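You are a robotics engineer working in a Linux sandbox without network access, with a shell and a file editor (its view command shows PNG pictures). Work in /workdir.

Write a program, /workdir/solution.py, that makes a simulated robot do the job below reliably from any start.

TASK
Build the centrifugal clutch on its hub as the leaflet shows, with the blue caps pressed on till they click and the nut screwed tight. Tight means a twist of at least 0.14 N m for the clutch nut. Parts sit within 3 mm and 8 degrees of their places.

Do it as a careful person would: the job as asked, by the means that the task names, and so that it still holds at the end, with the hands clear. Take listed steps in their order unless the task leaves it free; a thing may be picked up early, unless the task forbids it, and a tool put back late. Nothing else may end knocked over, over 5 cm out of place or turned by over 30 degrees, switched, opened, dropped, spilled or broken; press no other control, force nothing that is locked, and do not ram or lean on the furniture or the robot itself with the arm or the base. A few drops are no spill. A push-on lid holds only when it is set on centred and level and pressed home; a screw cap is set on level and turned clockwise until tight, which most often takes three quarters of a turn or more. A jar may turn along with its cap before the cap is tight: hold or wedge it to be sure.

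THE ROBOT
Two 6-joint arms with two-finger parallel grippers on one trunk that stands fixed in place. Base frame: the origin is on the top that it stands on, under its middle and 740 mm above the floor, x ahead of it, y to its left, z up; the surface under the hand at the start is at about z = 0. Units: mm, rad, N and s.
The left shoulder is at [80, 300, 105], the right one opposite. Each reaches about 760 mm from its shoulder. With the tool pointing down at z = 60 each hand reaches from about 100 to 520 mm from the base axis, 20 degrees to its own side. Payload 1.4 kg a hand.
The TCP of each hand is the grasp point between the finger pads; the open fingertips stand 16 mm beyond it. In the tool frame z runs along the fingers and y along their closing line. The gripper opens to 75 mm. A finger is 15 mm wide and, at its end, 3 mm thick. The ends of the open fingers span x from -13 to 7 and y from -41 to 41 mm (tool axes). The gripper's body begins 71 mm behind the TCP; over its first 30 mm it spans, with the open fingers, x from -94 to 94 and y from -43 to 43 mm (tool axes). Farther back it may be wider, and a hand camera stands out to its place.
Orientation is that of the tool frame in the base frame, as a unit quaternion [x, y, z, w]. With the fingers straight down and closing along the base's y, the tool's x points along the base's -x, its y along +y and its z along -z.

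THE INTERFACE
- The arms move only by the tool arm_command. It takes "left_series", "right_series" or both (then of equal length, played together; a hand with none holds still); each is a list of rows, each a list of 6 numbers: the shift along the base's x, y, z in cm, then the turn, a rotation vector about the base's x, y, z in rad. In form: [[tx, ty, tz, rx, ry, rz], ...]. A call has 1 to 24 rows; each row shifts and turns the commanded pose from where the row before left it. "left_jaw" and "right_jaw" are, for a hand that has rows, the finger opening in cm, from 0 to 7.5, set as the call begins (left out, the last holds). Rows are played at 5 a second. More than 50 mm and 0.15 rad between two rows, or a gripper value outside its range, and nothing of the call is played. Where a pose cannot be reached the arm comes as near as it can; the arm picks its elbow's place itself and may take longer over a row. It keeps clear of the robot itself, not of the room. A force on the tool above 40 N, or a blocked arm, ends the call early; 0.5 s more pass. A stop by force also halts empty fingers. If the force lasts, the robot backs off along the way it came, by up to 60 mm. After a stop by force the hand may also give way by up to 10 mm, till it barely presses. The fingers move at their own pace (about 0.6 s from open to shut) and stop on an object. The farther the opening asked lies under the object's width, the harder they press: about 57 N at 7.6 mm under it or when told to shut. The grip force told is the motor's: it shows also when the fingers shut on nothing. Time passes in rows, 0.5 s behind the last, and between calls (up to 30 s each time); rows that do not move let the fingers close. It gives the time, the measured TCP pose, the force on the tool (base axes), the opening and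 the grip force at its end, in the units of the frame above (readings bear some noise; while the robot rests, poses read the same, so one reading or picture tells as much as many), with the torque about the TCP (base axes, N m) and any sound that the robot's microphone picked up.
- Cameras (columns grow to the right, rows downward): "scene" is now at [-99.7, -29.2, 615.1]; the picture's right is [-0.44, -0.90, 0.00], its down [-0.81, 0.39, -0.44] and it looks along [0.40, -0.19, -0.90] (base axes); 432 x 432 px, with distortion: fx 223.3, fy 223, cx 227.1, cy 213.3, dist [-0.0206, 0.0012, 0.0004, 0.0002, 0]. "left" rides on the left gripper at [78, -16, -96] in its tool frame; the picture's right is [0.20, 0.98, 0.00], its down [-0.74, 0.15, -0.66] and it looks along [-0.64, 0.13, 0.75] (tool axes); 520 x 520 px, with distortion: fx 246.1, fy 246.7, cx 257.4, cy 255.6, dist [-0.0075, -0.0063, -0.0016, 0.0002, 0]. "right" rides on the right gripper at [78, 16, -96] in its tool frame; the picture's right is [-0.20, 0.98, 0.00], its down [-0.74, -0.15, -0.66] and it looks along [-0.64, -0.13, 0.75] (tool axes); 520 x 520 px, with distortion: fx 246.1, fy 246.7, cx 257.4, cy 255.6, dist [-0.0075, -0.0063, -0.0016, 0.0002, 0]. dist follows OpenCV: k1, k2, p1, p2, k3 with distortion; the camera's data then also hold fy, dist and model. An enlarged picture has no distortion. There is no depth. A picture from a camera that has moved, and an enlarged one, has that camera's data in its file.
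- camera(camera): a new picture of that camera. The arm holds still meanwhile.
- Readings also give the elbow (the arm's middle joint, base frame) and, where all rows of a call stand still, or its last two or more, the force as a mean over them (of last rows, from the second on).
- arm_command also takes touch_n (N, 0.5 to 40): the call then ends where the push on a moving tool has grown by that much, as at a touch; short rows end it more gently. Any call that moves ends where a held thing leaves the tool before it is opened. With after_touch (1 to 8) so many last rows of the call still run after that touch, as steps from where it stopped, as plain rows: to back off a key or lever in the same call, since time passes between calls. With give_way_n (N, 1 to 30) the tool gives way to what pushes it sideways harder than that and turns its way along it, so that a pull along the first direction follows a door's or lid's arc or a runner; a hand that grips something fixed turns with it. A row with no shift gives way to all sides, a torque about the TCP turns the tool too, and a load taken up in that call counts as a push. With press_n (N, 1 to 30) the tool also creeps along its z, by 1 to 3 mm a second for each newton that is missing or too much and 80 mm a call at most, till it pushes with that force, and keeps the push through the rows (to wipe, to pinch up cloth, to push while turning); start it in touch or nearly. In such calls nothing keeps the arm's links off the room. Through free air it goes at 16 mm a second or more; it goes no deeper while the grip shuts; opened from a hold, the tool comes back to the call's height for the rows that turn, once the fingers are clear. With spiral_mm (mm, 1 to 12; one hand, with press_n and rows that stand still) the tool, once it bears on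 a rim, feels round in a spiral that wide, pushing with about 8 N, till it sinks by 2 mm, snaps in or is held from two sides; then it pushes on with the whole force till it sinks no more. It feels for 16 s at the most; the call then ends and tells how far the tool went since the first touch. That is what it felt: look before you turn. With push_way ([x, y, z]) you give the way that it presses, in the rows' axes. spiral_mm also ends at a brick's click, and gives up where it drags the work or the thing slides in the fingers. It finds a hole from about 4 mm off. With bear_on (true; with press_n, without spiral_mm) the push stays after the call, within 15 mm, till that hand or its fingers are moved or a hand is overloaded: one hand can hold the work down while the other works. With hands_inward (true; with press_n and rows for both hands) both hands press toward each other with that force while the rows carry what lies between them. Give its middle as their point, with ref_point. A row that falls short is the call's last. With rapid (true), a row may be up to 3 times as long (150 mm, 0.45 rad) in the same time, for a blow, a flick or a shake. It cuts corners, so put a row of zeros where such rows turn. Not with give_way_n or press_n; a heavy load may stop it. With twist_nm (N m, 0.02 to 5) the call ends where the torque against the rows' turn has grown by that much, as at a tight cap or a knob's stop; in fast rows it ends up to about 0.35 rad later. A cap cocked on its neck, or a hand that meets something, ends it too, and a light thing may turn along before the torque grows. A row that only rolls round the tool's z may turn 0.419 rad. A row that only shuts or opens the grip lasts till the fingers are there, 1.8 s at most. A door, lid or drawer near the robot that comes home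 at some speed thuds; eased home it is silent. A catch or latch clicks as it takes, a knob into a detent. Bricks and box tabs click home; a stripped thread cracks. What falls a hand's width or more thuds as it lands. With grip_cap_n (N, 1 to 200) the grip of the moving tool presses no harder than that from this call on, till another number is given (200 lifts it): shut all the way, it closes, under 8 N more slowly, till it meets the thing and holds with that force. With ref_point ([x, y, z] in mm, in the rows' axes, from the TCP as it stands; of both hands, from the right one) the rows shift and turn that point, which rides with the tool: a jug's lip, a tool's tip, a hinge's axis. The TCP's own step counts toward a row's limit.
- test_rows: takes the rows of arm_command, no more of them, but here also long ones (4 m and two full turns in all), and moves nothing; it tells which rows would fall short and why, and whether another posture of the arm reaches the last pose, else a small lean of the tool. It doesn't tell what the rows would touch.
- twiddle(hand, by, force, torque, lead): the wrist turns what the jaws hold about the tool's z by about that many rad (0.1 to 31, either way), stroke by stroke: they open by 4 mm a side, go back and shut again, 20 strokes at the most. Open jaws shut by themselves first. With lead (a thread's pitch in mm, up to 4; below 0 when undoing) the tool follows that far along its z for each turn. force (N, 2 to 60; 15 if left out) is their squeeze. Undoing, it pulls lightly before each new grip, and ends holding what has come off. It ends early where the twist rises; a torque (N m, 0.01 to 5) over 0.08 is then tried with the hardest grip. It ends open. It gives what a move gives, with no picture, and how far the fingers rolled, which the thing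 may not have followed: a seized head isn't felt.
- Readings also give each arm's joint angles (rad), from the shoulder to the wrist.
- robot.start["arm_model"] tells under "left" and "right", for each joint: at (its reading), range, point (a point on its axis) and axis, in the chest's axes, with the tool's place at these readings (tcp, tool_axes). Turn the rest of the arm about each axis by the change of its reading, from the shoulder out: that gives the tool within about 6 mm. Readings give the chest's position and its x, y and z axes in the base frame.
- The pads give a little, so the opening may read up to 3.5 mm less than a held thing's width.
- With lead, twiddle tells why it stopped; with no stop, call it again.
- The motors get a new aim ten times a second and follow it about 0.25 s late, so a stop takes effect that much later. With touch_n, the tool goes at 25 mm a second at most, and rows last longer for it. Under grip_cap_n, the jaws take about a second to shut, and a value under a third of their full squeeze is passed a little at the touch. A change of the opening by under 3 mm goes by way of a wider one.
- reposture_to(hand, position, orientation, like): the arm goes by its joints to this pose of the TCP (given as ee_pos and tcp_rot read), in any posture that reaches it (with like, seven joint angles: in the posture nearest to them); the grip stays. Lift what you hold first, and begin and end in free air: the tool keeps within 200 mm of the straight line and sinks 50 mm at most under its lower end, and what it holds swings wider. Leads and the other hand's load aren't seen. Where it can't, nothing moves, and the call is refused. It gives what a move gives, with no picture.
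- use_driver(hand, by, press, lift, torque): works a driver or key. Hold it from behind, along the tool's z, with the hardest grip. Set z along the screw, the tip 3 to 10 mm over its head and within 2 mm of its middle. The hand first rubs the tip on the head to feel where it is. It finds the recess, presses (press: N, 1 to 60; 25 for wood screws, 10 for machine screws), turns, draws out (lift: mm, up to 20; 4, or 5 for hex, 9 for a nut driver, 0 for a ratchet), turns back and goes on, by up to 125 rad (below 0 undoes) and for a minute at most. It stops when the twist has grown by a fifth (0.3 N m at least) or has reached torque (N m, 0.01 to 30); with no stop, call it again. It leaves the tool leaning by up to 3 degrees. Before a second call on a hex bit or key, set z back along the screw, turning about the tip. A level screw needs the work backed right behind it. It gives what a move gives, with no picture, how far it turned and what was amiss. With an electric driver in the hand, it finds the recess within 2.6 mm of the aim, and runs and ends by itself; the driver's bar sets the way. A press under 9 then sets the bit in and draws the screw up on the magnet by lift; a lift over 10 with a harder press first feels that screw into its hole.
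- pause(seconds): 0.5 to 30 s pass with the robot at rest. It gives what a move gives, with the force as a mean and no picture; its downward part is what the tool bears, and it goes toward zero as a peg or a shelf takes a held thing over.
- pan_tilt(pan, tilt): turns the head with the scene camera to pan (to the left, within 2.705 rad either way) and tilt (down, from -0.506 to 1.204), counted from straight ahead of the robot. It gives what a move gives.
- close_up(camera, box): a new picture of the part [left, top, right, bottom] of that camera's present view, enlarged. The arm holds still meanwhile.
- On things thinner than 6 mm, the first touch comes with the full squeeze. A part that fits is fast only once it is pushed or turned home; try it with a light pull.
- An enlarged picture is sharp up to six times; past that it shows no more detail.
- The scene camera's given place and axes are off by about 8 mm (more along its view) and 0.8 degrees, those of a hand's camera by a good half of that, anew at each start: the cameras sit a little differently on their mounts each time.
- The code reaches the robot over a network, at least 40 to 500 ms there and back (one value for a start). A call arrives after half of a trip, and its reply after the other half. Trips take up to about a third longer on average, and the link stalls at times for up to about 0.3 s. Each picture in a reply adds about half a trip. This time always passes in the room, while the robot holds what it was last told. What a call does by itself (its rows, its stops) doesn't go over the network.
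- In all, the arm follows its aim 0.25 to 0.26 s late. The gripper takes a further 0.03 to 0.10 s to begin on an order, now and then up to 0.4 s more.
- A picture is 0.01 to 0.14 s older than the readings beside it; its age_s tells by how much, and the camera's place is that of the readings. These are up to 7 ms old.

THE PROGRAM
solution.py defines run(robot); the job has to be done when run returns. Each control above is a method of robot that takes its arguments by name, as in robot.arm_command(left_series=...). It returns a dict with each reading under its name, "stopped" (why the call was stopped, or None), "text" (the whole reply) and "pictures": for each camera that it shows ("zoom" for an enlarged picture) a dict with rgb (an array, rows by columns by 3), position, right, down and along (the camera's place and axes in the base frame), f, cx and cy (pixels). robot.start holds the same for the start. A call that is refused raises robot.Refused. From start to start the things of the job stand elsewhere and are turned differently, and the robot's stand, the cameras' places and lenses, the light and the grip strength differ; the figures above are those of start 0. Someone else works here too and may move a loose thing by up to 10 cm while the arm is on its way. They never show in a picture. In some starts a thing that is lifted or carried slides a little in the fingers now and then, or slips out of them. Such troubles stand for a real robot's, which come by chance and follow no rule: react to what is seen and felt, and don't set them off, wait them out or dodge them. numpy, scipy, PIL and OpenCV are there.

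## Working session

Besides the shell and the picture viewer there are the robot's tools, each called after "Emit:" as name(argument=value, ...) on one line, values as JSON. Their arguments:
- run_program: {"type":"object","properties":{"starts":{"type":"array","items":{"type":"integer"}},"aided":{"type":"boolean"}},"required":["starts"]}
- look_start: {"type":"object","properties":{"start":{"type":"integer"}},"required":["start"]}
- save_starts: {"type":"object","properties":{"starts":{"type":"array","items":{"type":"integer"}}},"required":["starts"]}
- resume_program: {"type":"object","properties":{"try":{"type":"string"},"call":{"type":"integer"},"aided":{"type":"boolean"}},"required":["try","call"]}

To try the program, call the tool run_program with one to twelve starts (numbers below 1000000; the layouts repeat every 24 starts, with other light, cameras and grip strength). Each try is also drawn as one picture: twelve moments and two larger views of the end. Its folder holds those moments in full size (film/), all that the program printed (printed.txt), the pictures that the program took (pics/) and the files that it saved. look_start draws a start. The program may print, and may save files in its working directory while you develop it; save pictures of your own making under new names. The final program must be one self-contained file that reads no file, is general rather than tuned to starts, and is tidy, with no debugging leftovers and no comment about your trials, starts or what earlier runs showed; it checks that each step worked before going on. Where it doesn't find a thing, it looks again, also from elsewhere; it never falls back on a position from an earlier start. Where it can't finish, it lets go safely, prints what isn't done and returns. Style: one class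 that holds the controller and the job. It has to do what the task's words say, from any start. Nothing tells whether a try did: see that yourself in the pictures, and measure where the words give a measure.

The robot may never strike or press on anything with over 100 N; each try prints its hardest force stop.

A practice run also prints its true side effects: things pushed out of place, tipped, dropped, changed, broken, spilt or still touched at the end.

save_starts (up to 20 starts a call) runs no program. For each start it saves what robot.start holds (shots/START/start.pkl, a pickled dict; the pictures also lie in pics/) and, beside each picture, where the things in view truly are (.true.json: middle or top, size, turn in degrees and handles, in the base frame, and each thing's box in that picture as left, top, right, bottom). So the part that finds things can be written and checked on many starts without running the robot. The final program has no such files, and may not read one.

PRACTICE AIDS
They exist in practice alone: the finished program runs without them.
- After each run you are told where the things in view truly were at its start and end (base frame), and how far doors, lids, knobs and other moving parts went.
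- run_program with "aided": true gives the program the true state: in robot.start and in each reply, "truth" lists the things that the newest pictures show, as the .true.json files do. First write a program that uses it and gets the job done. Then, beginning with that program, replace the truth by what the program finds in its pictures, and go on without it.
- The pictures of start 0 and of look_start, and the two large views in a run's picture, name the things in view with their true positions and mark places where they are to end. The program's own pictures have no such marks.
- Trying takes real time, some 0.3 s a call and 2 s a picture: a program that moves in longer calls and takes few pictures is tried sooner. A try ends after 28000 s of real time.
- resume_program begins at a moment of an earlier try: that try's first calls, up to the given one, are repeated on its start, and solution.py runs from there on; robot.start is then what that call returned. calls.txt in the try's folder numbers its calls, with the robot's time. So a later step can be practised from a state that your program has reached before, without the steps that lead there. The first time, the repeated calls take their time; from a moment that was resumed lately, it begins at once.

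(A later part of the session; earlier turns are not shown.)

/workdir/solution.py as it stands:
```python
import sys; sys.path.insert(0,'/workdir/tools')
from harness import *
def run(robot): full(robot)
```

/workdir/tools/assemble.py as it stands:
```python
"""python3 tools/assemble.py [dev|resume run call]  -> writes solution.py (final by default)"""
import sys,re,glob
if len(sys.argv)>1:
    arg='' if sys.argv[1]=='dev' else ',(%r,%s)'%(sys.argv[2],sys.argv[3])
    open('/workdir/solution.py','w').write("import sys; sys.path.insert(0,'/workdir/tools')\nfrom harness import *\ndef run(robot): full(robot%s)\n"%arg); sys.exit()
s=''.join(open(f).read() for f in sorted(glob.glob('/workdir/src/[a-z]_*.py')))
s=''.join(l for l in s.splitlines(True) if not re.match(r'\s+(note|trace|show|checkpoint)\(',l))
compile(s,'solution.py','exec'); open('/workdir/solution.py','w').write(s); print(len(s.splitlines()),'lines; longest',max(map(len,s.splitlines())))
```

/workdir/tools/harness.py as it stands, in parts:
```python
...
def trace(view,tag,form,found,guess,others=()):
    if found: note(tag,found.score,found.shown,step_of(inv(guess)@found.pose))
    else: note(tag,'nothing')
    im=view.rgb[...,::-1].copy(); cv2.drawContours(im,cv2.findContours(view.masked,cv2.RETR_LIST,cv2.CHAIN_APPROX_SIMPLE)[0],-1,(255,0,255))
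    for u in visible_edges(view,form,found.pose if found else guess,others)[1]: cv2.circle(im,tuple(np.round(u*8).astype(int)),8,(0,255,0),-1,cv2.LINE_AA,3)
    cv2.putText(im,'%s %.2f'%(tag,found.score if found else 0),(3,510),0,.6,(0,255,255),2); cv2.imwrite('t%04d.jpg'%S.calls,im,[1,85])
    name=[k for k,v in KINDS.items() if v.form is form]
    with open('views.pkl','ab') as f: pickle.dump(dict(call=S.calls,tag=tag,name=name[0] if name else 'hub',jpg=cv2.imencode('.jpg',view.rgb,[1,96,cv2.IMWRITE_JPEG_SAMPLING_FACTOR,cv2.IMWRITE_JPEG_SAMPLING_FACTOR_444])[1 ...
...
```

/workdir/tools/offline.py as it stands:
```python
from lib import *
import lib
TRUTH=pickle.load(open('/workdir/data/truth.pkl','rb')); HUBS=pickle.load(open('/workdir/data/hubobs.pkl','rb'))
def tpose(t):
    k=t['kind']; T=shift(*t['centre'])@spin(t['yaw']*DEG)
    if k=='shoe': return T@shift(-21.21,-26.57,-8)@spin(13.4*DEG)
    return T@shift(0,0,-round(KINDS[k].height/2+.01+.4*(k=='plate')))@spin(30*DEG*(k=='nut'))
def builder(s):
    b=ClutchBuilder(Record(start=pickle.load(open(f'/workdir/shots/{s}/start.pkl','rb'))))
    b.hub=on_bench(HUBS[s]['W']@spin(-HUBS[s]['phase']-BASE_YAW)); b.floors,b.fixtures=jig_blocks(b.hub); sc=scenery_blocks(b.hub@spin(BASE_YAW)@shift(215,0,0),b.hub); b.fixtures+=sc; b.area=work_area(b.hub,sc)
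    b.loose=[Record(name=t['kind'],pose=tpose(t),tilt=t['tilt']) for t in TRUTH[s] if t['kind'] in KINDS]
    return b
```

```bash
cd /workdir && cp -r src data/src_v8 && (time python3 tools/plantest.py) 2>&1 | cut -c1-170 | tail -30; python3 tools/assemble.py dev; awk 'length>120 && !/^ *(note|trace|show)\(/ {print FILENAME": "FNR}' src/*.py
```

```text
1 hub 317,73 stroke 44/0: l l l l l l l l r r l l l bearing l 4.2 r l l 12s
0 hub 312,-136 stroke 0/44: r l r r r r r r shoe r 4.6 r r r r r r washer0>0 relay l 5.2<6.5 r r 22s
3 hub 304,169 stroke 44/0: l l l l l damper l 5.8 l l l l l l l l r l l 11s
2 hub 267,-82 stroke 19/44: l l bush90>0 relay l 2.6<inf r r r r l r shoe r 4.6 r r l r r r l r 26s
5 hub 295,-24 stroke 44/44: l l bush0>0 relay l 4.3<5.1 r r l r l l l r r l l r r l nut0>0 relay l 2.4<inf r 11s
6 hub 307,-132 stroke 0/45: r l l r r r r r r r r l cap0>0 relay l 2.6<4.1 r bearing r 4.8 r r r 12s
7 hub 307,-73 stroke 0/44: l bush90>0 relay r 2.7<inf r bush90>0 relay l 6.4<inf r l r l l r r r r r r bearing l 5.2 r r nut0>0 relay l 5.9<inf r 25s
8 hub 324,-78 stroke 0/44: r r r l l damper0>0 relay r 4.2<4.4 r r r shoe0>0 relay r 5.1<inf r r r l r r r r nut0>0 relay l 2.4<inf r 23s
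10 hub 310,-136 stroke 0/45: r r r r r r r r r r r r cap90>0 relay l 3.6<inf r r r r r 15s
11 hub 294,68 stroke 44/14: l r l l l l l l r r l l l l r l l 9s
9 hub 302,79 stroke 44/0: l l l l l damper90>90 relay l 6.7<inf damper90>0 relay r 3.1<inf l l r l r l l cap180>90 relay r 7.0<inf cap90>0 relay l 3.6<inf l l r l l 32s
13 hub 315,-75 stroke 0/44: r r l r r r r r r r l l l r r washer l 5.5 r 8s
14 hub 271,313 stroke 45/0: l l l l l l l l shoe0>0 relay l 5.8<6.1 l l l l l l l l l 11s
12 hub 310,70 stroke 44/0: l l bush90>0 relay l 5.2<inf r l l l l l shoe0>0 relay r 4.2<inf l l l l cap180>90 relay l 7.2<inf cap90>0 relay r 3.4<inf r l r l l 28s
15 hub 313,-27 stroke 41/44: r l l l r l l r shoe0>0 relay r 4.9<inf l r r l r r r l r 12s
16 hub 314,-146 stroke 0/44: r r l r r l r r shoe r 4.1 r r l cap0>0 relay l 2.8<5.5 r r r r r 13s
17 hub 319,-134 stroke 0/44: r l l r r damper90>0 relay r 3.2<inf r r r r r r l r r r r r 10s
18 hub 305,151 stroke 44/0: l l l l l l l l l l l l l l l l l 6s
20 hub 315,-33 stroke 37/44: r l l r l l l r l r r l r bearing r 4.3 r r r 6s
21 hub 321,-122 stroke 0/45: r r r r r r r r r r r l r bearing0>0 relay l 5.1<7.1 r r r nut0>0 relay l 2.5<inf r 7s
19 hub 313,-42 stroke 31/44: l l bush90>0 relay l 2.9<inf r l r damper90>90 relay l 6.6<inf damper90>0 relay l 3.3<inf r l r r r r l l r r l r 18s
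22 hub 319,-128 stroke 0/44: r r r r l l r shoe r 4.8 shoe0>0 relay r 7.8<inf r r r r r r r r r 18s
23 hub 314,-131 stroke 0/45: r l l r r damper90>0 relay r 4.7<inf r r r shoe0>0 relay l 12.8<inf r r r r r bearing0>0 relay l 5.0<7.1 r r r nut0>0 relay l 2.4<inf r 16s

real	2m57.770s
user	5m29.053s
sys	0m0.195s
```

Emit:
run_program(starts=[218,219,220,223,225,226,228,231,233,235,238,239])

```text
start 218: the program ran to its end; ended at 967 s after 714 calls; force stops 0; side effects: none; picture: runs/053_start218/film.png
truly, at the start (base frame, mm): bronze pivot bush middle [422.0, 202.0, 8.0], turned -131.0 degrees; clutch shoe middle [81.0, -75.0, 8.0], turned -159.0 degrees; bronze pivot bush middle [265.0, 275.0, 6.0], turned -179.0 degrees; rubber damper middle [228.0, -12.0, 15.0], turned -43.0 degrees; clutch shoe middle [395.0, -185.0, 8.0], turned -13.0 degrees; bronze pivot bush middle [50.0, 134.0, 8.0], turned 67.0 degrees; clutch shoe middle [382.0, -96.0, 8.0], turned 113.0 degrees; side plate middle [174.0, -496.0, 6.0], turned -164.0 degrees; needle bearing middle [428.0, -3.0, 24.0], turned -49.0 degrees; sprocket drum middle [359.0, -447.0, 24.0], turned -98.0 degrees; thrust washer middle [228.0, 92.0, 16.0], turned -87.0 degrees; blue retaining cap middle [345.0, 96.0, 5.0], turned -16.0 degrees; blue retaining cap middle [415.0, 163.0, 5.0], turned 127.0 degrees; clutch nut middle [278.0, 133.0, 17.0], turned -48.0 degrees; clutch leaflet middle [562.0, -137.0, 133.0], turned -91.0 degrees; hand cleaner tin middle [615.0, 320.0, 50.0], turned -100.0 degrees
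truly, at the end (base frame, mm): bronze pivot bush middle [224.0, -70.0, 47.0], turned -165.0 degrees; rubber damper middle [296.0, -91.0, 46.0], turned 126.0 degrees; bronze pivot bush middle [269.0, -117.0, 47.0], turned 82.0 degrees; rubber damper middle [233.0, -106.0, 46.0], turned -6.0 degrees; clutch shoe middle [286.0, -99.0, 47.0], turned -90.0 degrees; bronze pivot bush middle [287.0, -54.0, 47.0], turned 70.0 degrees; rubber damper middle [251.0, -43.0, 46.0], turned -54.0 degrees; clutch shoe middle [263.0, -48.0, 47.0], turned 29.0 degrees; needle bearing middle [260.0, -80.0, 65.0], turned 122.0 degrees; sprocket drum middle [259.0, -81.0, 65.0], turned 14.0 degrees; thrust washer middle [260.0, -80.0, 91.0], turned 144.0 degrees; blue retaining cap middle [269.0, -116.0, 63.0], turned 88.0 degrees; blue retaining cap middle [224.0, -70.0, 63.0], turned -19.0 degrees; clutch nut middle [260.0, -80.0, 100.0], turned -61.0 degrees
The clutch is built.

start 219: the program ran to its end; ended at 956 s after 615 calls; force stops 0; side effects: none; picture: runs/053_start219/film.png
truly, at the start (base frame, mm): bronze pivot bush middle [469.0, 302.0, 8.0], turned -119.0 degrees; clutch shoe middle [161.0, 61.0, 8.0], turned -128.0 degrees; bronze pivot bush middle [377.0, 289.0, 8.0], turned 11.0 degrees; clutch shoe middle [439.0, 219.0, 8.0], turned -52.0 degrees; bronze pivot bush middle [359.0, 116.0, 16.0], turned 139.0 degrees; clutch shoe middle [400.0, 19.0, 8.0], turned 89.0 degrees; side plate middle [146.0, -103.0, 6.0], turned -102.0 degrees; needle bearing middle [319.0, 576.0, 24.0], turned -157.0 degrees; sprocket drum middle [458.0, -172.0, 24.0], turned 43.0 degrees; thrust washer middle [333.0, 348.0, 11.0], turned -112.0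 degrees; blue retaining cap middle [430.0, 354.0, 5.0], turned -75.0 degrees; blue retaining cap middle [309.0, 402.0, 14.0], turned -84.0 degrees; clutch nut middle [486.0, 437.0, 8.0], turned -46.0 degrees; thick head washer middle [345.0, -443.0, 19.0], turned -90.0 degrees; cylinder head middle [445.0, -455.0, 12.0], turned -90.0 degrees; thick head washer middle [345.0, -491.0, 19.0], turned -90.0 degrees
truly, at the end (base frame, mm): bronze pivot bush middle [319.0, 133.0, 47.0], turned 136.0 degrees; rubber damper middle [301.0, 207.0, 46.0], turned 99.0 degrees; bronze pivot bush middle [337.0, 196.0, 47.0], turned 73.0 degrees; rubber damper middle [283.0, 144.0, 46.0], turned -12.0 degrees; bronze pivot bush middle [274.0, 180.0, 47.0], turned 69.0 degrees; rubber damper middle [346.0, 159.0, 46.0], turned -105.0 degrees; clutch shoe middle [280.0, 157.0, 47.0], turned 151.0 degrees; needle bearing middle [310.0, 170.0, 65.0], turned 139.0 degrees; sprocket drum middle [310.0, 170.0, 65.0], turned 104.0 degrees; thrust washer middle [311.0, 169.0, 91.0], turned -149.0 degrees; blue retaining cap middle [274.0, 180.0, 63.0], turned -107.0 degrees; clutch nut middle [310.0, 170.0, 100.0], turned -25.0 degrees
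The clutch is built.

start 220: the program ran to its end; ended at 952 s after 684 calls; force stops 0; side effects: none; picture: runs/053_start220/film.png
truly, at the start (base frame, mm): bronze pivot bush middle [244.0, -540.0, 8.0], turned 84.0 degrees; rubber damper middle [533.0, -561.0, 16.0], turned 14.0 degrees; clutch shoe middle [412.0, -479.0, 8.0], turned -98.0 degrees; rubber damper middle [330.0, -599.0, 7.0], turned -86.0 degrees; clutch shoe middle [527.0, -364.0, 8.0], turned 177.0 degrees; bronze pivot bush middle [453.0, -560.0, 17.0], turned 60.0 degrees; rubber damper middle [257.0, -418.0, 15.0], turned 164.0 degrees; clutch shoe middle [311.0, -233.0, 8.0], turned -28.0 degrees; side plate middle [341.0, -41.0, 6.0], turned -81.0 degrees; needle bearing middle [631.0, -353.0, 24.0], turned -59.0 degrees; sprocket drum middle [-46.0, -181.0, 24.0], turned -67.0 degrees; thrust washer middle [500.0, -506.0, 11.0], turned 107.0 degrees; blue retaining cap middle [261.0, -498.0, 5.0], turned 52.0 degrees; blue retaining cap middle [143.0, -465.0, 5.0], turned 27.0 degrees; blue retaining cap middle [177.0, -399.0, 5.0], turned -47.0 degrees; clutch nut middle [725.0, -522.0, 8.0], turned 8.0 degrees
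truly, at the end (base frame, mm): needle bearing middle [325.0, -410.0, 65.0], turned -29.0 degrees; sprocket drum middle [326.0, -410.0, 65.0], turned 89.0 degrees; thrust washer middle [326.0, -411.0, 91.0], turned -133.0 degrees; clutch nut middle [325.0, -410.0, 100.0], turned 48.0 degrees
The clutch is built.

start 223: the program ran to its end; ended at 1120 s after 762 calls; force stops 0; side effects: none; picture: runs/053_start223/film.png
truly, at the start (base frame, mm): rubber damper middle [343.0, 192.0, 16.0], turned -172.0 degrees; clutch shoe middle [167.0, -109.0, 8.0], turned -148.0 degrees; clutch shoe middle [446.0, -37.0, 8.0], turned 164.0 degrees; clutch shoe middle [405.0, -194.0, 8.0], turned 31.0 degrees; needle bearing middle [448.0, 123.0, 24.0], turned 12.0 degrees; sprocket drum middle [532.0, -397.0, 24.0], turned 85.0 degrees; thrust washer middle [342.0, 108.0, 11.0], turned -76.0 degrees; blue retaining cap middle [471.0, -183.0, 5.0], turned 116.0 degrees; clutch nut middle [63.0, 165.0, 8.0], turned -70.0 degrees; hand cleaner tin middle [665.0, 320.0, 50.0], turned -100.0 degrees; clutch leaflet middle [616.0, -67.0, 133.0], turned -88.0 degrees; rusty recoil spring middle [570.0, 570.0, 7.0], turned -90.0 degrees; scrap tray middle [170.0, 565.0, 14.0], turned -90.0 degrees; gasket set carton middle [675.0, -580.0, 55.0], turned -94.0 degrees; cylinder head middle [445.0, -705.0, 12.0], turned -90.0 degrees; copper head gasket middle [258.0, -710.0, 18.0], turned -90.0 degrees
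truly, at the end (base frame, mm): rubber damper middle [301.0, -43.0, 46.0], turned -132.0 degrees; clutch shoe middle [280.0, -93.0, 47.0], turned 149.0 degrees; bronze pivot bush middle [337.0, -54.0, 47.0], turned -103.0 degrees; rubber damper middle [283.0, -106.0, 46.0], turned -121.0 degrees; clutch shoe middle [337.0, -99.0, 47.0], turned -90.0 degrees; bronze pivot bush middle [320.0, -116.0, 47.0], turned 127.0 degrees; rubber damper middle [346.0, -90.0, 46.0], turned -93.0 degrees; needle bearing middle [310.0, -80.0, 65.0], turned -17.0 degrees; sprocket drum middle [310.0, -80.0, 65.0], turned 104.0 degrees; thrust washer middle [310.0, -79.0, 91.0], turned -124.0 degrees; blue retaining cap middle [337.0, -54.0, 63.0], turned -98.0 degrees; clutch nut middle [310.0, -80.0, 100.0], turned -20.0 degrees
Trying again: the damper is not where it was seen.
Trying again: the fingers do not get round the shoe.
The clutch is built.

start 225: the program ran to its end; ended at 1208 s after 741 calls; force stops 0; side effects: none; picture: runs/053_start225/film.png
truly, at the start (base frame, mm): rubber damper middle [411.0, 148.0, 7.0], turned 27.0 degrees; clutch shoe middle [444.0, -29.0, 8.0], turned 7.0 degrees; bronze pivot bush middle [468.0, 144.0, 8.0], turned -96.0 degrees; clutch shoe middle [260.0, -73.0, 8.0], turned -53.0 degrees; clutch shoe middle [352.0, -77.0, 8.0], turned 19.0 degrees; side plate middle [157.0, -189.0, 6.0], turned 77.0 degrees; needle bearing middle [225.0, 134.0, 24.0], turned -80.0 degrees; sprocket drum middle [393.0, -267.0, 24.0], turned 21.0 degrees; thrust washer middle [316.0, 277.0, 11.0], turned -68.0 degrees; blue retaining cap middle [510.0, 323.0, 5.0], turned -167.0 degrees; blue retaining cap middle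 [412.0, 83.0, 5.0], turned -101.0 degrees; clutch nut middle [192.0, 281.0, 8.0], turned 176.0 degrees; cylinder head middle [445.0, -555.0, 12.0], turned -90.0 degrees; clutch leaflet middle [602.0, 60.0, 133.0], turned -91.0 degrees; gasket set carton middle [675.0, -430.0, 55.0], turned -94.0 degrees; copper head gasket middle [258.0, -560.0, 18.0], turned -90.0 degrees
truly, at the end (base frame, mm): clutch shoe middle [336.0, 51.0, 47.0], turned -90.0 degrees; rubber damper middle [346.0, 60.0, 46.0], turned -52.0 degrees; sprocket drum middle [309.0, 69.0, 65.0], turned 103.0 degrees; thrust washer middle [310.0, 71.0, 91.0], turned 166.0 degrees; blue retaining cap middle [274.0, 80.0, 63.0], turned -60.0 degrees; blue retaining cap middle [319.0, 34.0, 63.0], turned 159.0 degrees; clutch nut middle [310.0, 70.0, 100.0], turned 140.0 degrees
Trying again: the fingers do not get round the nut.
The clutch is built.

start 226: the program ran to its end; ended at 1032 s after 662 calls; force stops 0; side effects: none; picture: runs/053_start226/film.png
truly, at the start (base frame, mm): clutch shoe middle [154.0, -160.0, 8.0], turned -44.0 degrees; bronze pivot bush middle [75.0, 149.0, 8.0], turned -144.0 degrees; clutch shoe middle [459.0, -140.0, 8.0], turned -123.0 degrees; clutch shoe middle [422.0, -346.0, 8.0], turned 49.0 degrees; side plate middle [295.0, -337.0, 6.0], turned 13.0 degrees; needle bearing middle [52.0, -85.0, 24.0], turned -8.0 degrees; sprocket drum middle [356.0, -524.0, 24.0], turned 59.0 degrees; thrust washer middle [291.0, 57.0, 11.0], turned -73.0 degrees; blue retaining cap middle [489.0, -51.0, 5.0], turned 128.0 degrees; clutch nut middle [342.0, 62.0, 17.0], turned 69.0 degrees; hand cleaner tin middle [665.0, 270.0, 50.0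], turned -100.0 degrees; clutch leaflet middle [629.0, -130.0, 133.0], turned -90.0 degrees; rusty recoil spring middle [570.0, 520.0, 7.0], turned -90.0 degrees; scrap tray middle [170.0, 515.0, 14.0], turned -90.0 degrees; gasket set carton middle [675.0, -630.0, 55.0], turned -94.0 degrees
truly, at the end (base frame, mm): sprocket drum middle [310.0, -130.0, 65.0], turned 104.0 degrees; thrust washer middle [311.0, -130.0, 91.0], turned -121.0 degrees; blue retaining cap middle [319.0, -166.0, 63.0], turned -42.0 degrees; clutch nut middle [310.0, -130.0, 100.0], turned 168.0 degrees
Trying again: the bush is not where it was seen.
The clutch is built.

start 228: the program ran to its end; ended at 925 s after 741 calls; force stops 0; side effects: none; picture: runs/053_start228/film.png
truly, at the start (base frame, mm): bronze pivot bush middle [206.0, 26.0, 8.0], turned 101.0 degrees; clutch shoe middle [137.0, 31.0, 8.0], turned -158.0 degrees; rubber damper middle [289.0, 313.0, 16.0], turned -23.0 degrees; clutch shoe middle [448.0, 138.0, 8.0], turned -111.0 degrees; bronze pivot bush middle [309.0, 157.0, 6.0], turned -175.0 degrees; rubber damper middle [414.0, 303.0, 7.0], turned -119.0 degrees; clutch shoe middle [502.0, -182.0, 8.0], turned 54.0 degrees; side plate middle [229.0, -111.0, 6.0], turned -133.0 degrees; needle bearing middle [395.0, -46.0, 24.0], turned 72.0 degrees; sprocket drum middle [374.0, -333.0, 24.0], turned 41.0 degrees; thrust washer middle [316.0, 240.0, 16.0], turned -95.0 degrees; blue retaining cap middle [360.0, 167.0, 5.0], turned 103.0 degrees; blue retaining cap middle [271.0, 440.0, 5.0], turned -164.0 degrees; clutch nut middle [340.0, -52.0, 8.0], turned 73.0 degrees; clutch leaflet middle [615.0, 130.0, 133.0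], turned -90.0 degrees; cylinder head middle [445.0, -555.0, 12.0], turned -90.0 degrees
truly, at the end (base frame, mm): clutch shoe middle [336.0, 51.0, 47.0], turned -90.0 degrees; clutch shoe middle [280.0, 57.0, 47.0], turned 149.0 degrees; clutch shoe middle [313.0, 102.0, 47.0], turned 30.0 degrees; side plate middle [309.0, 70.0, 61.0], turned 150.0 degrees; needle bearing middle [310.0, 70.0, 65.0], turned -150.0 degrees; sprocket drum middle [310.0, 69.0, 65.0], turned 133.0 degrees; thrust washer middle [310.0, 70.0, 91.0], turned 171.0 degrees; blue retaining cap middle [274.0, 80.0, 63.0], turned 67.0 degrees; blue retaining cap middle [319.0, 34.0, 63.0], turned 98.0 degrees; blue retaining cap middle [337.0, 96.0, 63.0], turned -157.0 degrees; clutch nut middle [310.0, 70.0, 100.0], turned 142.0 degrees
Trying again: the fingers do not get round the bearing.
The clutch is built.

start 231: the program ran to its end; ended at 852 s after 619 calls; force stops 0; side effects: none; picture: runs/053_start231/film.png
truly, at the start (base frame, mm): bronze pivot bush middle [413.0, 94.0, 8.0], turned -87.0 degrees; clutch shoe middle [126.0, -81.0, 8.0], turned -119.0 degrees; rubber damper middle [308.0, 346.0, 7.0], turned -132.0 degrees; clutch shoe middle [377.0, -224.0, 8.0], turned 84.0 degrees; bronze pivot bush middle [141.0, 235.0, 8.0], turned -143.0 degrees; rubber damper middle [343.0, -134.0, 7.0], turned 159.0 degrees; clutch shoe middle [478.0, -119.0, 8.0], turned 88.0 degrees; side plate middle [276.0, -305.0, 6.0], turned -176.0 degrees; needle bearing middle [227.0, -11.0, 24.0], turned -13.0 degrees; sprocket drum middle [497.0, -327.0, 24.0], turned 95.0 degrees; thrust washer middle [252.0, 162.0, 11.0], turned -69.0 degrees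; blue retaining cap middle [15.0, 176.0, 5.0], turned -18.0 degrees; blue retaining cap middle [397.0, 356.0, 5.0], turned 136.0 degrees; clutch nut middle [134.0, 153.0, 8.0], turned -116.0 degrees; hand cleaner tin middle [665.0, 370.0, 50.0], turned -100.0 degrees; clutch leaflet middle [629.0, -30.0, 133.0], turned -90.0 degrees
truly, at the end (base frame, mm): bronze pivot bush middle [337.0, -4.0, 47.0], turned -105.0 degrees; rubber damper middle [301.0, 7.0, 46.0], turned -150.0 degrees; sprocket drum middle [309.0, -30.0, 65.0], turned -166.0 degrees; thrust washer middle [310.0, -30.0, 91.0], turned 134.0 degrees; blue retaining cap middle [337.0, -4.0, 63.0], turned -169.0 degrees; clutch nut middle [310.0, -30.0, 100.0], turned -12.0 degrees
The clutch is built.

start 233: the program ran to its end; ended at 906 s after 691 calls; force stops 0; side effects: none; picture: runs/053_start233/film.png
truly, at the start (base frame, mm): clutch shoe middle [197.0, -229.0, 8.0], turned -29.0 degrees; clutch shoe middle [190.0, -75.0, 8.0], turned -64.0 degrees; bronze pivot bush middle [446.0, -52.0, 8.0], turned 119.0 degrees; clutch shoe middle [195.0, -457.0, 8.0], turned -62.0 degrees; side plate middle [310.0, -442.0, 6.0], turned 80.0 degrees; needle bearing middle [428.0, -102.0, 24.0], turned -38.0 degrees; sprocket drum middle [448.0, -280.0, 24.0], turned -179.0 degrees; thrust washer middle [341.0, 54.0, 11.0], turned -93.0 degrees; blue retaining cap middle [413.0, -181.0, 5.0], turned 147.0 degrees; blue retaining cap middle [444.0, 81.0, 5.0], turned 86.0 degrees; clutch nut middle [476.0, -179.0, 8.0], turned 6.0 degrees; hand cleaner tin middle [665.0, 270.0, 50.0], turned -100.0 degrees; clutch leaflet middle [619.0, -108.0, 133.0], turned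 -89.0 degrees; rusty recoil spring middle [570.0, 520.0, 7.0], turned -90.0 degrees; scrap tray middle [170.0, 515.0, 14.0], turned -90.0 degrees; gasket set carton middle [675.0, -630.0, 55.0], turned -94.0 degrees
truly, at the end (base frame, mm): rubber damper middle [283.0, -156.0, 46.0], turned -165.0 degrees; clutch shoe middle [337.0, -149.0, 47.0], turned -90.0 degrees; clutch shoe middle [313.0, -98.0, 47.0], turned 28.0 degrees; needle bearing middle [310.0, -130.0, 65.0], turned -5.0 degrees; sprocket drum middle [311.0, -129.0, 65.0], turned 164.0 degrees; thrust washer middle [310.0, -131.0, 91.0], turned -31.0 degrees; blue retaining cap middle [274.0, -120.0, 63.0], turned -3.0 degrees; blue retaining cap middle [319.0, -166.0, 63.0], turned 108.0 degrees; clutch nut middle [310.0, -130.0, 100.0], turned -21.0 degrees
Trying again: the damper is not where it was seen.
The clutch is built.

start 235: the program ran to its end; ended at 861 s after 673 calls; force stops 0; side effects: none; picture: runs/053_start235/film.png
truly, at the start (base frame, mm): clutch shoe middle [362.0, -195.0, 8.0], turned 87.0 degrees; clutch shoe middle [416.0, -323.0, 8.0], turned -62.0 degrees; bronze pivot bush middle [416.0, 293.0, 8.0], turned 138.0 degrees; clutch shoe middle [174.0, -54.0, 8.0], turned 68.0 degrees; side plate middle [259.0, -238.0, 6.0], turned 171.0 degrees; needle bearing middle [76.0, 106.0, 24.0], turned -53.0 degrees; sprocket drum middle [207.0, -409.0, 24.0], turned -108.0 degrees; thrust washer middle [326.0, 145.0, 15.0], turned -57.0 degrees; blue retaining cap middle [321.0, 203.0, 14.0], turned 152.0 degrees; blue retaining cap middle [424.0, 126.0, 5.0], turned -107.0 degrees; clutch nut middle [440.0, -64.0, 8.0], turned -133.0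 degrees; hand cleaner tin middle [665.0, 370.0, 50.0], turned -100.0 degrees; clutch leaflet middle [617.0, -18.0, 133.0], turned -88.0 degrees; gasket set carton middle [675.0, -530.0, 55.0], turned -94.0 degrees; cylinder head middle [445.0, -655.0, 12.0], turned -90.0 degrees; rusty recoil spring middle [570.0, 620.0, 7.0], turned -90.0 degrees
truly, at the end (base frame, mm): bronze pivot bush middle [319.0, -66.0, 47.0], turned -94.0 degrees; bronze pivot bush middle [274.0, -20.0, 47.0], turned 105.0 degrees; rubber damper middle [283.0, -56.0, 46.0], turned 33.0 degrees; clutch shoe middle [280.0, -43.0, 47.0], turned 151.0 degrees; side plate middle [310.0, -30.0, 61.0], turned 150.0 degrees; needle bearing middle [310.0, -30.0, 65.0], turned 111.0 degrees; sprocket drum middle [309.0, -30.0, 65.0], turned 44.0 degrees; thrust washer middle [309.0, -30.0, 91.0], turned -158.0 degrees; blue retaining cap middle [274.0, -20.0, 63.0], turned -5.0 degrees; blue retaining cap middle [319.0, -66.0, 63.0], turned -133.0 degrees; blue retaining cap middle [337.0, -4.0, 64.0], turned -10.0 degrees; clutch nut middle [310.0, -30.0, 100.0], turned -115.0 degrees
Trying again: the bush is not where it was seen.
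The clutch is built.

start 238: the program ran to its end; ended at 1475 s after 985 calls; force stops 0; side effects: none; picture: runs/053_start238/film.png
truly, at the start (base frame, mm): bronze pivot bush middle [103.0, 178.0, 8.0], turned 98.0 degrees; clutch shoe middle [165.0, -275.0, 8.0], turned -154.0 degrees; rubber damper middle [338.0, 320.0, 7.0], turned 31.0 degrees; clutch shoe middle [464.0, -42.0, 8.0], turned -39.0 degrees; rubber damper middle [254.0, 266.0, 7.0], turned 26.0 degrees; clutch shoe middle [415.0, -309.0, 8.0], turned -31.0 degrees; side plate middle [287.0, -564.0, 6.0], turned -31.0 degrees; needle bearing middle [311.0, 79.0, 33.0], turned 167.0 degrees; sprocket drum middle [447.0, -447.0, 24.0], turned 49.0 degrees; thrust washer middle [298.0, 30.0, 19.0], turned -90.0 degrees; blue retaining cap middle [204.0, 254.0, 5.0], turned 167.0 degrees; clutch nut middle [152.0, -39.0, 8.0], turned -43.0 degrees; hand cleaner tin middle [665.0, 270.0, 50.0], turned -100.0 degrees; rusty recoil spring middle [570.0, 520.0, 7.0], turned -90.0 degrees; clutch leaflet middle [626.0, -91.0, 133.0], turned -90.0 degrees; scrap tray middle [170.0, 515.0, 14.0], turned -90.0 degrees
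truly, at the end (base frame, mm): side plate middle [309.0, -130.0, 61.0], turned 30.0 degrees; sprocket drum middle [309.0, -130.0, 65.0], turned 73.0 degrees; thrust washer middle [310.0, -130.0, 91.0], turned 103.0 degrees; blue retaining cap middle [274.0, -120.0, 63.0], turned -62.0 degrees; clutch nut middle [310.0, -130.0, 100.0], turned 43.0 degrees
Trying again: no plate is to be seen.
Trying again: no plate is to be seen.
The clutch is built.

start 239: the program ran to its end; ended at 1239 s after 723 calls; force stops 0; side effects: none; picture: runs/053_start239/film.png
truly, at the start (base frame, mm): clutch shoe middle [153.0, -255.0, 8.0], turned 88.0 degrees; rubber damper middle [397.0, 143.0, 6.0], turned -91.0 degrees; clutch shoe middle [267.0, -342.0, 8.0], turned 106.0 degrees; bronze pivot bush middle [310.0, 295.0, 8.0], turned 149.0 degrees; rubber damper middle [418.0, -122.0, 7.0], turned -86.0 degrees; clutch shoe middle [358.0, -338.0, 8.0], turned 78.0 degrees; side plate middle [132.0, -459.0, 6.0], turned 29.0 degrees; needle bearing middle [283.0, 240.0, 11.0], turned 0.0 degrees; sprocket drum middle [433.0, -523.0, 24.0], turned -151.0 degrees; thrust washer middle [293.0, 76.0, 15.0], turned -74.0 degrees; blue retaining cap middle [473.0, 40.0, 5.0], turned 28.0 degrees; clutch nut middle [446.0, 240.0, 8.0], turned 28.0 degrees; clutch leaflet middle [613.0, -125.0, 133.0], turned -91.0 degrees; hand cleaner tin middle [665.0, 270.0, 50.0], turned -100.0 degrees; rusty recoil spring middle [570.0, 520.0, 7.0], turned -90.0 degrees; scrap tray middle [170.0, 515.0, 14.0], turned -90.0 degrees
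truly, at the end (base frame, mm): needle bearing middle [310.0, -130.0, 65.0], turned 130.0 degrees; sprocket drum middle [309.0, -130.0, 65.0], turned -46.0 degrees; thrust washer middle [311.0, -130.0, 91.0], turned -37.0 degrees; clutch nut middle [310.0, -130.0, 100.0], turned 40.0 degrees
Trying again: the drum does not sit right in the fingers.
The clutch is built.
```

```bash
cd /workdir; cat > tools/tb.sh <<'E'
#!/bin/sh
# tb.sh run [lines] : context of each trouble
grep -v -E "test_rows every| lag " /workdir/runs/$1/trace.txt | grep -B${2:-4} -E "TROUBLE|leant|crack|pop" | cut -c1-170
E
chmod +x tools/tb.sh; for s in 223 225 226 228 233 235 239; do echo == $s; tools/tb.sh 053_start$s 3; done; grep -c "leant" runs/053*/trace.txt | grep -v ":0"
```

```text
== 223
249 CK t=501 clock 353.70
249 PLAN damper 1.87 1.87
252 sight 5.2 0.19 1.00 [2.2 7.4 -23.3 1.0 -1.3 0.0]
252 TROUBLE the damper is not where it was seen
--
348 sight 5.1 0.93 0.99 [0.0 -2.5 1.9 -0.6 0.2 0.1]
350 sight 1.5 0.87 1.00 [-0.8 1.3 0.0 0.1 -0.0 -0.2]
354 pick shoe [0.6 -1.6 3.8 1.3 0.0 0.1]
354 TROUBLE the fingers do not get round the shoe
== 225
602 sight 5.1 0.96 1.00 [-2.0 -1.4 0.6 0.1 0.4 -0.9]
605 sight 1.5 0.88 1.00 [0.3 0.4 -0.0 0.2 -0.0 0.3]
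609 pick nut [-0.8 0.3 -4.2 -0.2 0.3 -0.6]
609 TROUBLE the fingers do not get round the nut
== 226
62 CK t=139 clock 75.10
62 PLAN bush 0.84 0.84
64 sight 5.2 0.23 1.00 [-7.2 -13.2 5.3 -1.1 -1.2 0.0]
64 TROUBLE the bush is not where it was seen
== 228
517 sight 5.2 0.82 0.94 [1.3 -2.6 1.8 -0.7 -0.5 -0.0]
519 sight 1.6 0.77 1.00 [0.3 -0.1 0.5 0.0 0.1 -0.0]
523 pick bearing [-0.8 2.0 4.3 -0.7 0.2 -0.1]
523 TROUBLE the fingers do not get round the bearing
== 233
112 CK t=207 clock 135.00
112 PLAN damper 0.92 0.92
114 sight 5.1 0.09 0.84 [-2.0 18.7 0.9 0.2 1.3 0.0]
114 TROUBLE the damper is not where it was seen
== 235
30 sight 20.1 0.78 1.00 [3.6 16.7 -6.9 2.3 -1.3 1.7]
30 PLAN bush 0.93 0.93
32 sight 6.8 0.06 1.00 [-11.9 4.3 -12.3 0.1 -0.1 -0.0]
32 TROUBLE the bush is not where it was seen
== 239
522 grip 42.20 56.50
524 load 0.53 0.95 [0.8 0.2 0.2 0.1 -0.7 -0.3]
526 load 0.43 0.95 [-0.8 -0.6 -5.7 -0.6 0.2 -0.2]
526 TROUBLE the drum does not sit right in the fingers
```

```bash
cd /workdir && grep -E "SURVEY|close|TROUBLE|INSPECT (shoe|plate)" runs/053_start238/trace.txt | cut -c1-120 | awk '{k=$2" "$3" "$4" "$5; if(k!=p)print; p=k}' | head -60
```

```text
35 SURVEY 17 plate 0.42
227 INSPECT shoe [0.4 1.4 -0.3] 0.35
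253 INSPECT shoe [-1.5 0.2 -0.5] 0.53
311 INSPECT shoe [1.0 -0.5 -0.1] 0.26
333 SURVEY 8 plate 0.42
479 TROUBLE no plate is to be seen
503 SURVEY 8 plate 0.43
655 close plate 0.60 0 -> 0.68 0 0.80 0.90 1.00 1.80
655 SURVEY 8 plate 0.68h
655 TROUBLE no plate is to be seen
680 SURVEY 8 plate 0.68h
703 INSPECT plate [-0.5 0.3 0.6] 0.33
985 END t=1715 03:46:25 {'close_up': 415, 'arm_command': 870, 'pan_tilt': 2, 'camera': 81, 'test_rows': 22}
```

```bash
cd /workdir && tools/v.sh 053_start238 3 620 333 655 503 && cp view/m.png view/m1.png; tools/v.sh 053_start239 3 520 519 524 526; awk '$1>=655 && $1<=692' runs/053_start238/trace.txt | cut -c1-120; awk '$1>=515 && $1<=560' runs/053_start239/trace.txt | grep -E "load|sight|SETD" | cut -c1-120; cat src/d_survey.py
```

```text
655 close plate 0.60 0 -> 0.68 0 0.80 0.90 1.00 1.80
655 SURVEY 8 plate 0.68h
655 TROUBLE no plate is to be seen
657 lag [0.5 -0.7 0.9 0.0 0.0 0.1]
659 lag [0.6 -2.0 1.0 0.2 0.1 0.1]
680 SURVEY 8 plate 0.68h
680 PLAN plate 1.88 1.88
681 lag [-0.6 0.5 -1.5 0.1 -0.8 -0.1]
682 sight 5.3 0.85 0.98 [-0.8 -0.6 0.3 1.2 0.4 0.1]
684 sight 1.9 0.87 0.97 [0.4 0.2 0.4 0.2 -0.2 0.0]
686 pick plate [-0.0 -0.1 -0.5 0.1 0.0 0.1]
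687 grip 46.70 42.70
689 load 0.84 0.90 [-0.2 -0.3 0.2 0.0 0.1 0.0]
690 lag [0.7 2.1 3.7 -0.8 0.8 0.1]
691 load 0.85 0.90 [-0.1 -0.1 -0.1 -0.2 0.1 -0.1]
692 sight 1.4 0.81 0.36 [0.4 -0.3 -0.3 -0.1 -0.3 -0.1]
516 sight 5.2 0.70 1.00 [6.8 -1.2 -2.5 -0.2 -1.3 0.1]
518 sight 1.6 0.64 0.98 [-0.7 -0.8 0.1 -0.2 -0.0 -0.2]
524 load 0.53 0.95 [0.8 0.2 0.2 0.1 -0.7 -0.3]
526 load 0.43 0.95 [-0.8 -0.6 -5.7 -0.6 0.2 -0.2]
528 SETDOWN 1.79 4.14 [-0.4 0.0 -0.9] [-3.1 -1.7 14.5]
550 sight 5.1 0.70 1.00 [0.7 -0.3 -0.9 -0.2 -0.3 -0.2]
552 sight 1.5 0.63 0.98 [-0.3 0.1 0.2 0.1 0.1 -0.0]
556 load 0.52 0.95 [0.4 -0.0 0.2 -0.0 -0.6 -0.2]
558 load 0.54 0.95 [0.1 -0.0 0.2 0.1 -0.3 -0.5]
559 sight 1.5 0.90 0.09 [0.8 1.5 0.2 0.2 0.0 -0.1]


# ---------------------------------------------------------------- finding things on the bench

# How a part may rest: tipped by so many degrees, and the turns in which that is searched for.
UPRIGHT, LYING = (0, [0]), (90, range(0, 180, 12))
ATTITUDES = {
    "drum": [(0, range(0, 30, 10))],
    "plate": [(0, range(0, 120, 10))],
    "shoe": [(0, range(0, 360, 6))],
    "bearing": [UPRIGHT, (90, range(0, 180, 9))],
    "washer": [UPRIGHT, (22, range(0, 360, 45))],
    "nut": [(0, range(0, 60, 12)), LYING],
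    "cap": [UPRIGHT, (180, [0]), (90, range(0, 360, 20))],
    "bush": [UPRIGHT, LYING],
    "damper": [UPRIGHT, LYING],
}

# A part's colour against the bench, as ranges of logarithms: lightness, red over blue, and green.
TINTS = {
    "drum": [(-1.2, -0.1), (-0.55, -0.25), (-0.05, 0.0)],
    "plate": [(-0.4, 0.7), (0.1, 0.5), (0.14, 0.23)],
    "shoe": [(-0.2, 0.6), (-0.42, -0.12), (-0.04, 0.04)],
    "bearing": [(-1.05, 0.4), (-0.38, 0.62), (-0.05, 0.16)],
    "washer": [(-0.2, 0.8), (-0.45, -0.12), (-0.03, 0.04)],
    "nut": [(-0.3, 0.6), (-0.4, -0.08), (-0.02, 0.04)],
    "cap": [(-0.5, 0.4), (-1.6, -1.0), (-0.1, 0.05)],
    "bush": [(-0.7, 0.3), (0.3, 1.0), (-0.15, 0.26)],
    "damper": [(-1.1, -0.5), (-0.5, -0.28), (-0.06, 0.02)],
}
FAINT, LIKELY, SURE, PLAIN = 0.4, 0.47, 0.6, 0.66  # grades of the merit with which a part is seen


def stitch(whole, tiles):
    """One sharp picture from close-ups, each evened out to the colours of the whole view."""
    f, n = np.median([tile.f for tile in tiles]), len(whole.rgb)
    corners = np.vstack([([[0], [n - 1]] - tile.lens[:2, 2]) * f / tile.f for tile in tiles])
    low = np.floor(corners.min(0))
    size = tuple((np.ceil(corners.max(0)) - low).astype(int))
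    ramp = np.minimum(np.minimum(np.arange(n), np.arange(n)[::-1]) + 0.1, 20)
    grid = np.dstack(np.meshgrid(np.arange(12, n, 24), np.arange(12, n, 24))) - 0.5
    total = 0
    for tile in tiles:
        rays = 500 * np.dstack([(grid - tile.lens[:2, 2]) / tile.f, np.ones(grid.shape[:2])])
        gain = np.median((sample(cv2.blur(whole.smooth, (3, 3)), project(whole, rays)) + 1) /
                         (sample(cv2.blur(tile.smooth, (24, 24)), grid) + 1), (0, 1))
        layers = np.dstack([tile.rgb * gain, np.ones((n, n))]) * np.outer(ramp, ramp)[..., None]
        placing = np.c_[np.eye(2), -tile.lens[:2, 2] - low * tile.f / f] * f / tile.f
        total += cv2.warpAffine(np.float32(layers), placing, size)
    right, down, along, position = whole.pose[:3].T
    view = make_view(dict(rgb=np.uint8(np.clip(total[..., :3] / np.maximum(total[..., 3:], 1e-6), 0, 255)),
                          f=f, cx=-low[0], cy=-low[1], right=right, down=down, along=along, position=position))
    view.masked = cv2.dilate(np.uint8(total[..., 3] == 0), np.ones((9, 9)))
    return view


def red_middle(view):
    """About where the hub's red base lies, or None. The red on the leaflet is farther off."""
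    hue, strength, light = cv2.split(cv2.cvtColor(view.rgb, cv2.COLOR_RGB2HSV))
    rows, columns = np.nonzero(((hue > 168) | (hue < 3)) & (strength > 110) & (light > 60))
    points = on_plane(view, np.c_[columns, rows], BASE[4])[:, :2] if len(rows) else np.zeros((0, 2))
    points = points[(points[:, 0] > 100) & (points[:, 0] < 480) & (np.abs(points[:, 1]) < 520)]
    if len(points) < 150:
        return None
    centre = points[norm(points - np.median(points, 0)).argmin()]
    for _ in range(4):
        centre = np.array(cv2.minAreaRect(np.float32(points[norm(points - centre) < 115]))[0])
    return np.r_[centre, 0]


def find_jig(view, near):
    """The jig's pose before the camera: first its square base, then which side has the board, then all of it."""
    def search_for(form, T, turns, depths, radius):
        guesses = [shift(*unit(T[:3, 3]) * depth) @ T @ spin(turn * DEG) for depth in depths for turn in turns]
        return locate(view, form, guesses, radius, 1.5, [6, 6, 6, 0.015, 0.015, 0.03], keep=6)

    level = inv(view.pose) @ shift(*near)
    base = search_for(slab(*BASE), level, range(0, 90, 3), [0], 30).pose
    level = pose(level @ spin(heading((inv(level) @ base)[:, 0])), base[:3, 3])
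    sides = [side + turn for side in range(0, 360, 90) for turn in (-1, 0, 1)]
    found = search_for(JIG, level, sides, (-20, -10, 0, 10, 20), 15)
    return search_for(JIG, found.pose, (-0.5, 0, 0.5), (-8, 0, 8), 12)


def find_leaflet(view, hub):
    """The pose of the leaflet's lower edge. It stands behind the hub."""
    behind = hub @ spin(BASE_YAW) @ shift(205, 0, 0)
    guesses = [inv(view.pose) @ behind @ shift(x, y, 0) @ spin(turn * DEG)
               for x in (-25, 0, 25) for y in range(-90, 91, 30) for turn in (-2, 0, 2)]
    found = locate(view, LEAFLET, guesses, 18, 2, [9, 9, 0.5, 0.003, 0.003, 0.03])
    return on_bench(view.pose @ found.pose) if found.score > 0.55 else behind


def on_bench(T):
    return shift(*T[:2, 3], 0) @ spin(heading(T[:, 0]))


def floor_at(floors, point):
    return max(floor[2] for floor in floors if gaps(point * [[1, 1, 0]] - Z, [floor])[0] < 0)


def grounded(view, name, T, floors):
    """The part at pose T, slid along the line of sight till it rests on the highest floor that it meets."""
    part = Record(name=name, pose=T)
    ray = middle(part) - view.pose[:3, 3]
    for height in sorted({floor[2] for floor in floors}, reverse=True):
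        part.pose = shift(*ray * (height - lowest(part)) / ray[2]) @ part.pose
        if floor_at(floors, middle(part)) >= height:
            break
    return part


def silhouette(view, part):
    corners = project(view, apply(inv(view.pose) @ part.pose, KINDS[part.name].form.edges[:, :3]))
    return cv2.fillConvexPoly(np.zeros_like(view.masked), cv2.convexHull(np.int32(corners)), 1)


def tint_error(name, colours, bench):
    """How far colours lie outside the range of a kind of part, in units of what light may change.
    Where metal glares white, its colour tells nothing."""
    mix = np.array([[1 / 3, 1, -0.5], [1 / 3, 0, 1], [1 / 3, -1, -0.5]])
    tint = np.log((colours + 3.0) / (bench + 3.0)) @ mix
    glare = 0 if name in ("drum", "damper", "cap") else np.clip((colours.min(-1) - 170.0) / 60, 0, 0.8)
    return norm((tint - np.clip(tint, *np.transpose(TINTS[name]))) / [0.4, 0.2, 0.08]) * (1 - glare)


def contrast(colours, ground, plain):
    """From 0 to 1, how plainly colours differ from a ground; a mere shadow counts for little."""
    change = np.log((colours + 20.0) / (ground + 20.0))
    return np.clip(norm(change - 0.6 * change.mean(-1, keepdims=True)) / plain - 0.4, 0, 1)


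def likely_spots(view, name, bench):
    """The pixels where something of a part's size and colour stands out, the plainest first."""
    sort = KINDS[name]
    scale = 4 * view.pose[2, 3] / view.f / max(sort.radius, sort.span / 2)
    small = cv2.resize(view.rgb, None, fx=scale, fy=scale, interpolation=cv2.INTER_AREA)
    plain = np.minimum(contrast(small, cv2.medianBlur(small, 31), 0.16), contrast(small, bench, 0.16))
    if name == "bearing":  # on the whole it has the bench's colour, but its needles make stripes
        stripes = contrast(np.float32(view.rgb), cv2.blur(view.smooth, (9, 9)), 0.12)
        plain = np.maximum(plain, 1.5 * cv2.resize(stripes, plain.shape[::-1], interpolation=cv2.INTER_AREA))
    likeness = plain * np.exp(-3 * tint_error(name, small, bench) ** 2)
    blobs = cv2.GaussianBlur(likeness, (0, 0), 2) - 0.8 * cv2.GaussianBlur(likeness, (0, 0), 5)
    for _ in range(400):
        spot = cv2.minMaxLoc(blobs)[3]
        cv2.circle(blobs, spot, 6, -1, -1)
        yield (np.array(spot) + 0.5) / scale


def match_part(view, name, pixel, floors, built, bench):
    """The attitudes and places in which a part may explain the picture round a pixel, with their merits.
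    A large part is known by its shape even where its colour is off."""
    sort, camera, large = KINDS[name], inv(view.pose), KINDS[name].span > 30
    others = [(form, camera @ T) for form, T in built]
    for lean, turns in ATTITUDES[name]:
        tipped = pose(rot(X * lean * DEG)) @ shift(*-sort.middle)
        spot = middle(grounded(view, name, shift(*on_plane(view, pixel, 0)[0]) @ tipped, floors))
        near = crop(view, pixel, (2.2 * sort.span + 4) * view.f / apply(camera, spot)[2])
        guesses = [camera @ shift(*spot) @ spin(turn * DEG) @ tipped for turn in turns]
        give = 0.1 if name == "washer" else 0.04 if large else 0.01
        spread = [3, 3, 3, give, 0.2 if lean == 90 else give, 0.2 if len(sort.turns) < ROUND and not lean else 1e-3]
        for T in search(near, sort.form, guesses, sort.span, 1.5 * sort.grain, others, keep=2):
            T = camera @ grounded(view, name, view.pose @ T, floors).pose
            ray = np.r_[unit(inv(T)[:3, 3]), 0, 0, 0]
            found = fit(near, sort.form, T, np.diag(np.square(spread)) - 8 * np.outer(ray, ray),
                        max(3, 3 * sort.grain * view.f / T[2, 3]), others)
            if found.score > 0.35:
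                part = grounded(view, name, view.pose @ found.pose, floors)
                inside = silhouette(near, part)
                colour = np.array(cv2.mean(near.rgb, cv2.erode(inside, np.ones((3, 3))))[:3])
                around = cv2.dilate(inside, np.ones((11, 11))) - cv2.dilate(inside, np.ones((5, 5)))
                outlined = cv2.mean(contrast(near.smooth, colour, 0.08), around)[0]
                part.merit = found.score * min(found.shown / 0.7, 1) * min(outlined / 0.9, 1)
                part.merit *= max(np.exp(-tint_error(name, colour, bench) ** 2), 0.85 * large)
                note(None, part, found, outlined, tint_error(name, colour, bench), colour, bench)
                yield part


def find_parts(view, wanted, area, floors, built, bench):
    """What looks like the wanted parts in an area. Large ones come first and cover their place."""
    parts = []
    for name in sorted(wanted, key=lambda name: -KINDS[name].span):
        spots = (pixel for pixel in likely_spots(view, name, bench)
                 if in_picture(view, pixel) and norm(area - on_plane(view, pixel, 0)).min() < 15)
        for pixel in islice(spots, 20 + len(area) // 12):
            for part in apart(match_part(view, name, pixel, floors, built, bench)):
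                parts.append(part)
                if part.merit > PLAIN:
                    view.masked |= silhouette(view, part)
            if sum(part.name == name and part.merit > PLAIN for part in parts) >= wanted[name]:
                break
    return apart(parts)


def in_sight(view, points, blocks):
    """Which of these points a view shows with room round them."""
    rays = points + (view.pose[:3, 3] - points) * np.linspace(0, 1, 30)[:, None, None]
    free = (gaps(rays, blocks) > 0.2 * rays[..., 2]) | (rays[..., 2] < 20)
    return in_picture(view, project(view, apply(inv(view.pose), points)), view.f / 30) & free.all(0)


def apart(parts):
    """The parts by falling merit, without those that would share their place with a better one."""
    kept = []
    for part in sorted(parts, key=lambda part: -part.merit):
        if part.merit > FAINT and not any(overlap(part, other) or overlap(other, part) for other in kept):
            kept.append(part)
    return kept


def overlap(part, other):
    return gaps(middle(part)[None], part_blocks(other))[0] < 2


def work_area(hub, scenery):
    """Points, 20 mm apart, of the free bench round the hub that an arm can reach."""
    points = apply(hub @ spin(BASE_YAW), np.mgrid[-332:310:20, -540:541:20, 0:1].reshape(3, -1).T)
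    stretch = np.min([norm(points[:, :2] - foot[:2]) for foot in ARM_FEET.values()], 0)
    return points[(norm(points - hub[:3, 3]) < 560) & (stretch < 740) & (gaps(points, scenery) > 5)][ WARN:0@0.008] global loadsave.cpp:275 findDecoder imread_('/workdir/runs/053_start239/t0519.jpg'): can't open/read file: check file path/integrity
Traceback (most recent call last):
  File "/workdir/tools/mont.py", line 14, in <module>
    mont(f,int(sys.argv[1]),int(sys.argv[2]),labels=[x.split('/')[-1][:-4] for x in f])
    ~~~~^^^^^^^^^^^^^^^^^^^^^^^^^^^^^^^^^^^^^^^^^^^^^^^^^^^^^^^^^^^^^^^^^^^^^^^^^^^^^^^
  File "/workdir/tools/mont.py", line 4, in mont
    if size: ims=[cv2.resize(i,(int(size*i.shape[1]/max(i.shape)),int(size*i.shape[0]/max(i.shape))),interpolation=cv2.INTER_AREA if i.shape[1]>size else cv2.INTER_CUBIC) for i in ims]
                                         ^^^^^^^
AttributeError: 'NoneType' object has no attribute 'shape'
```

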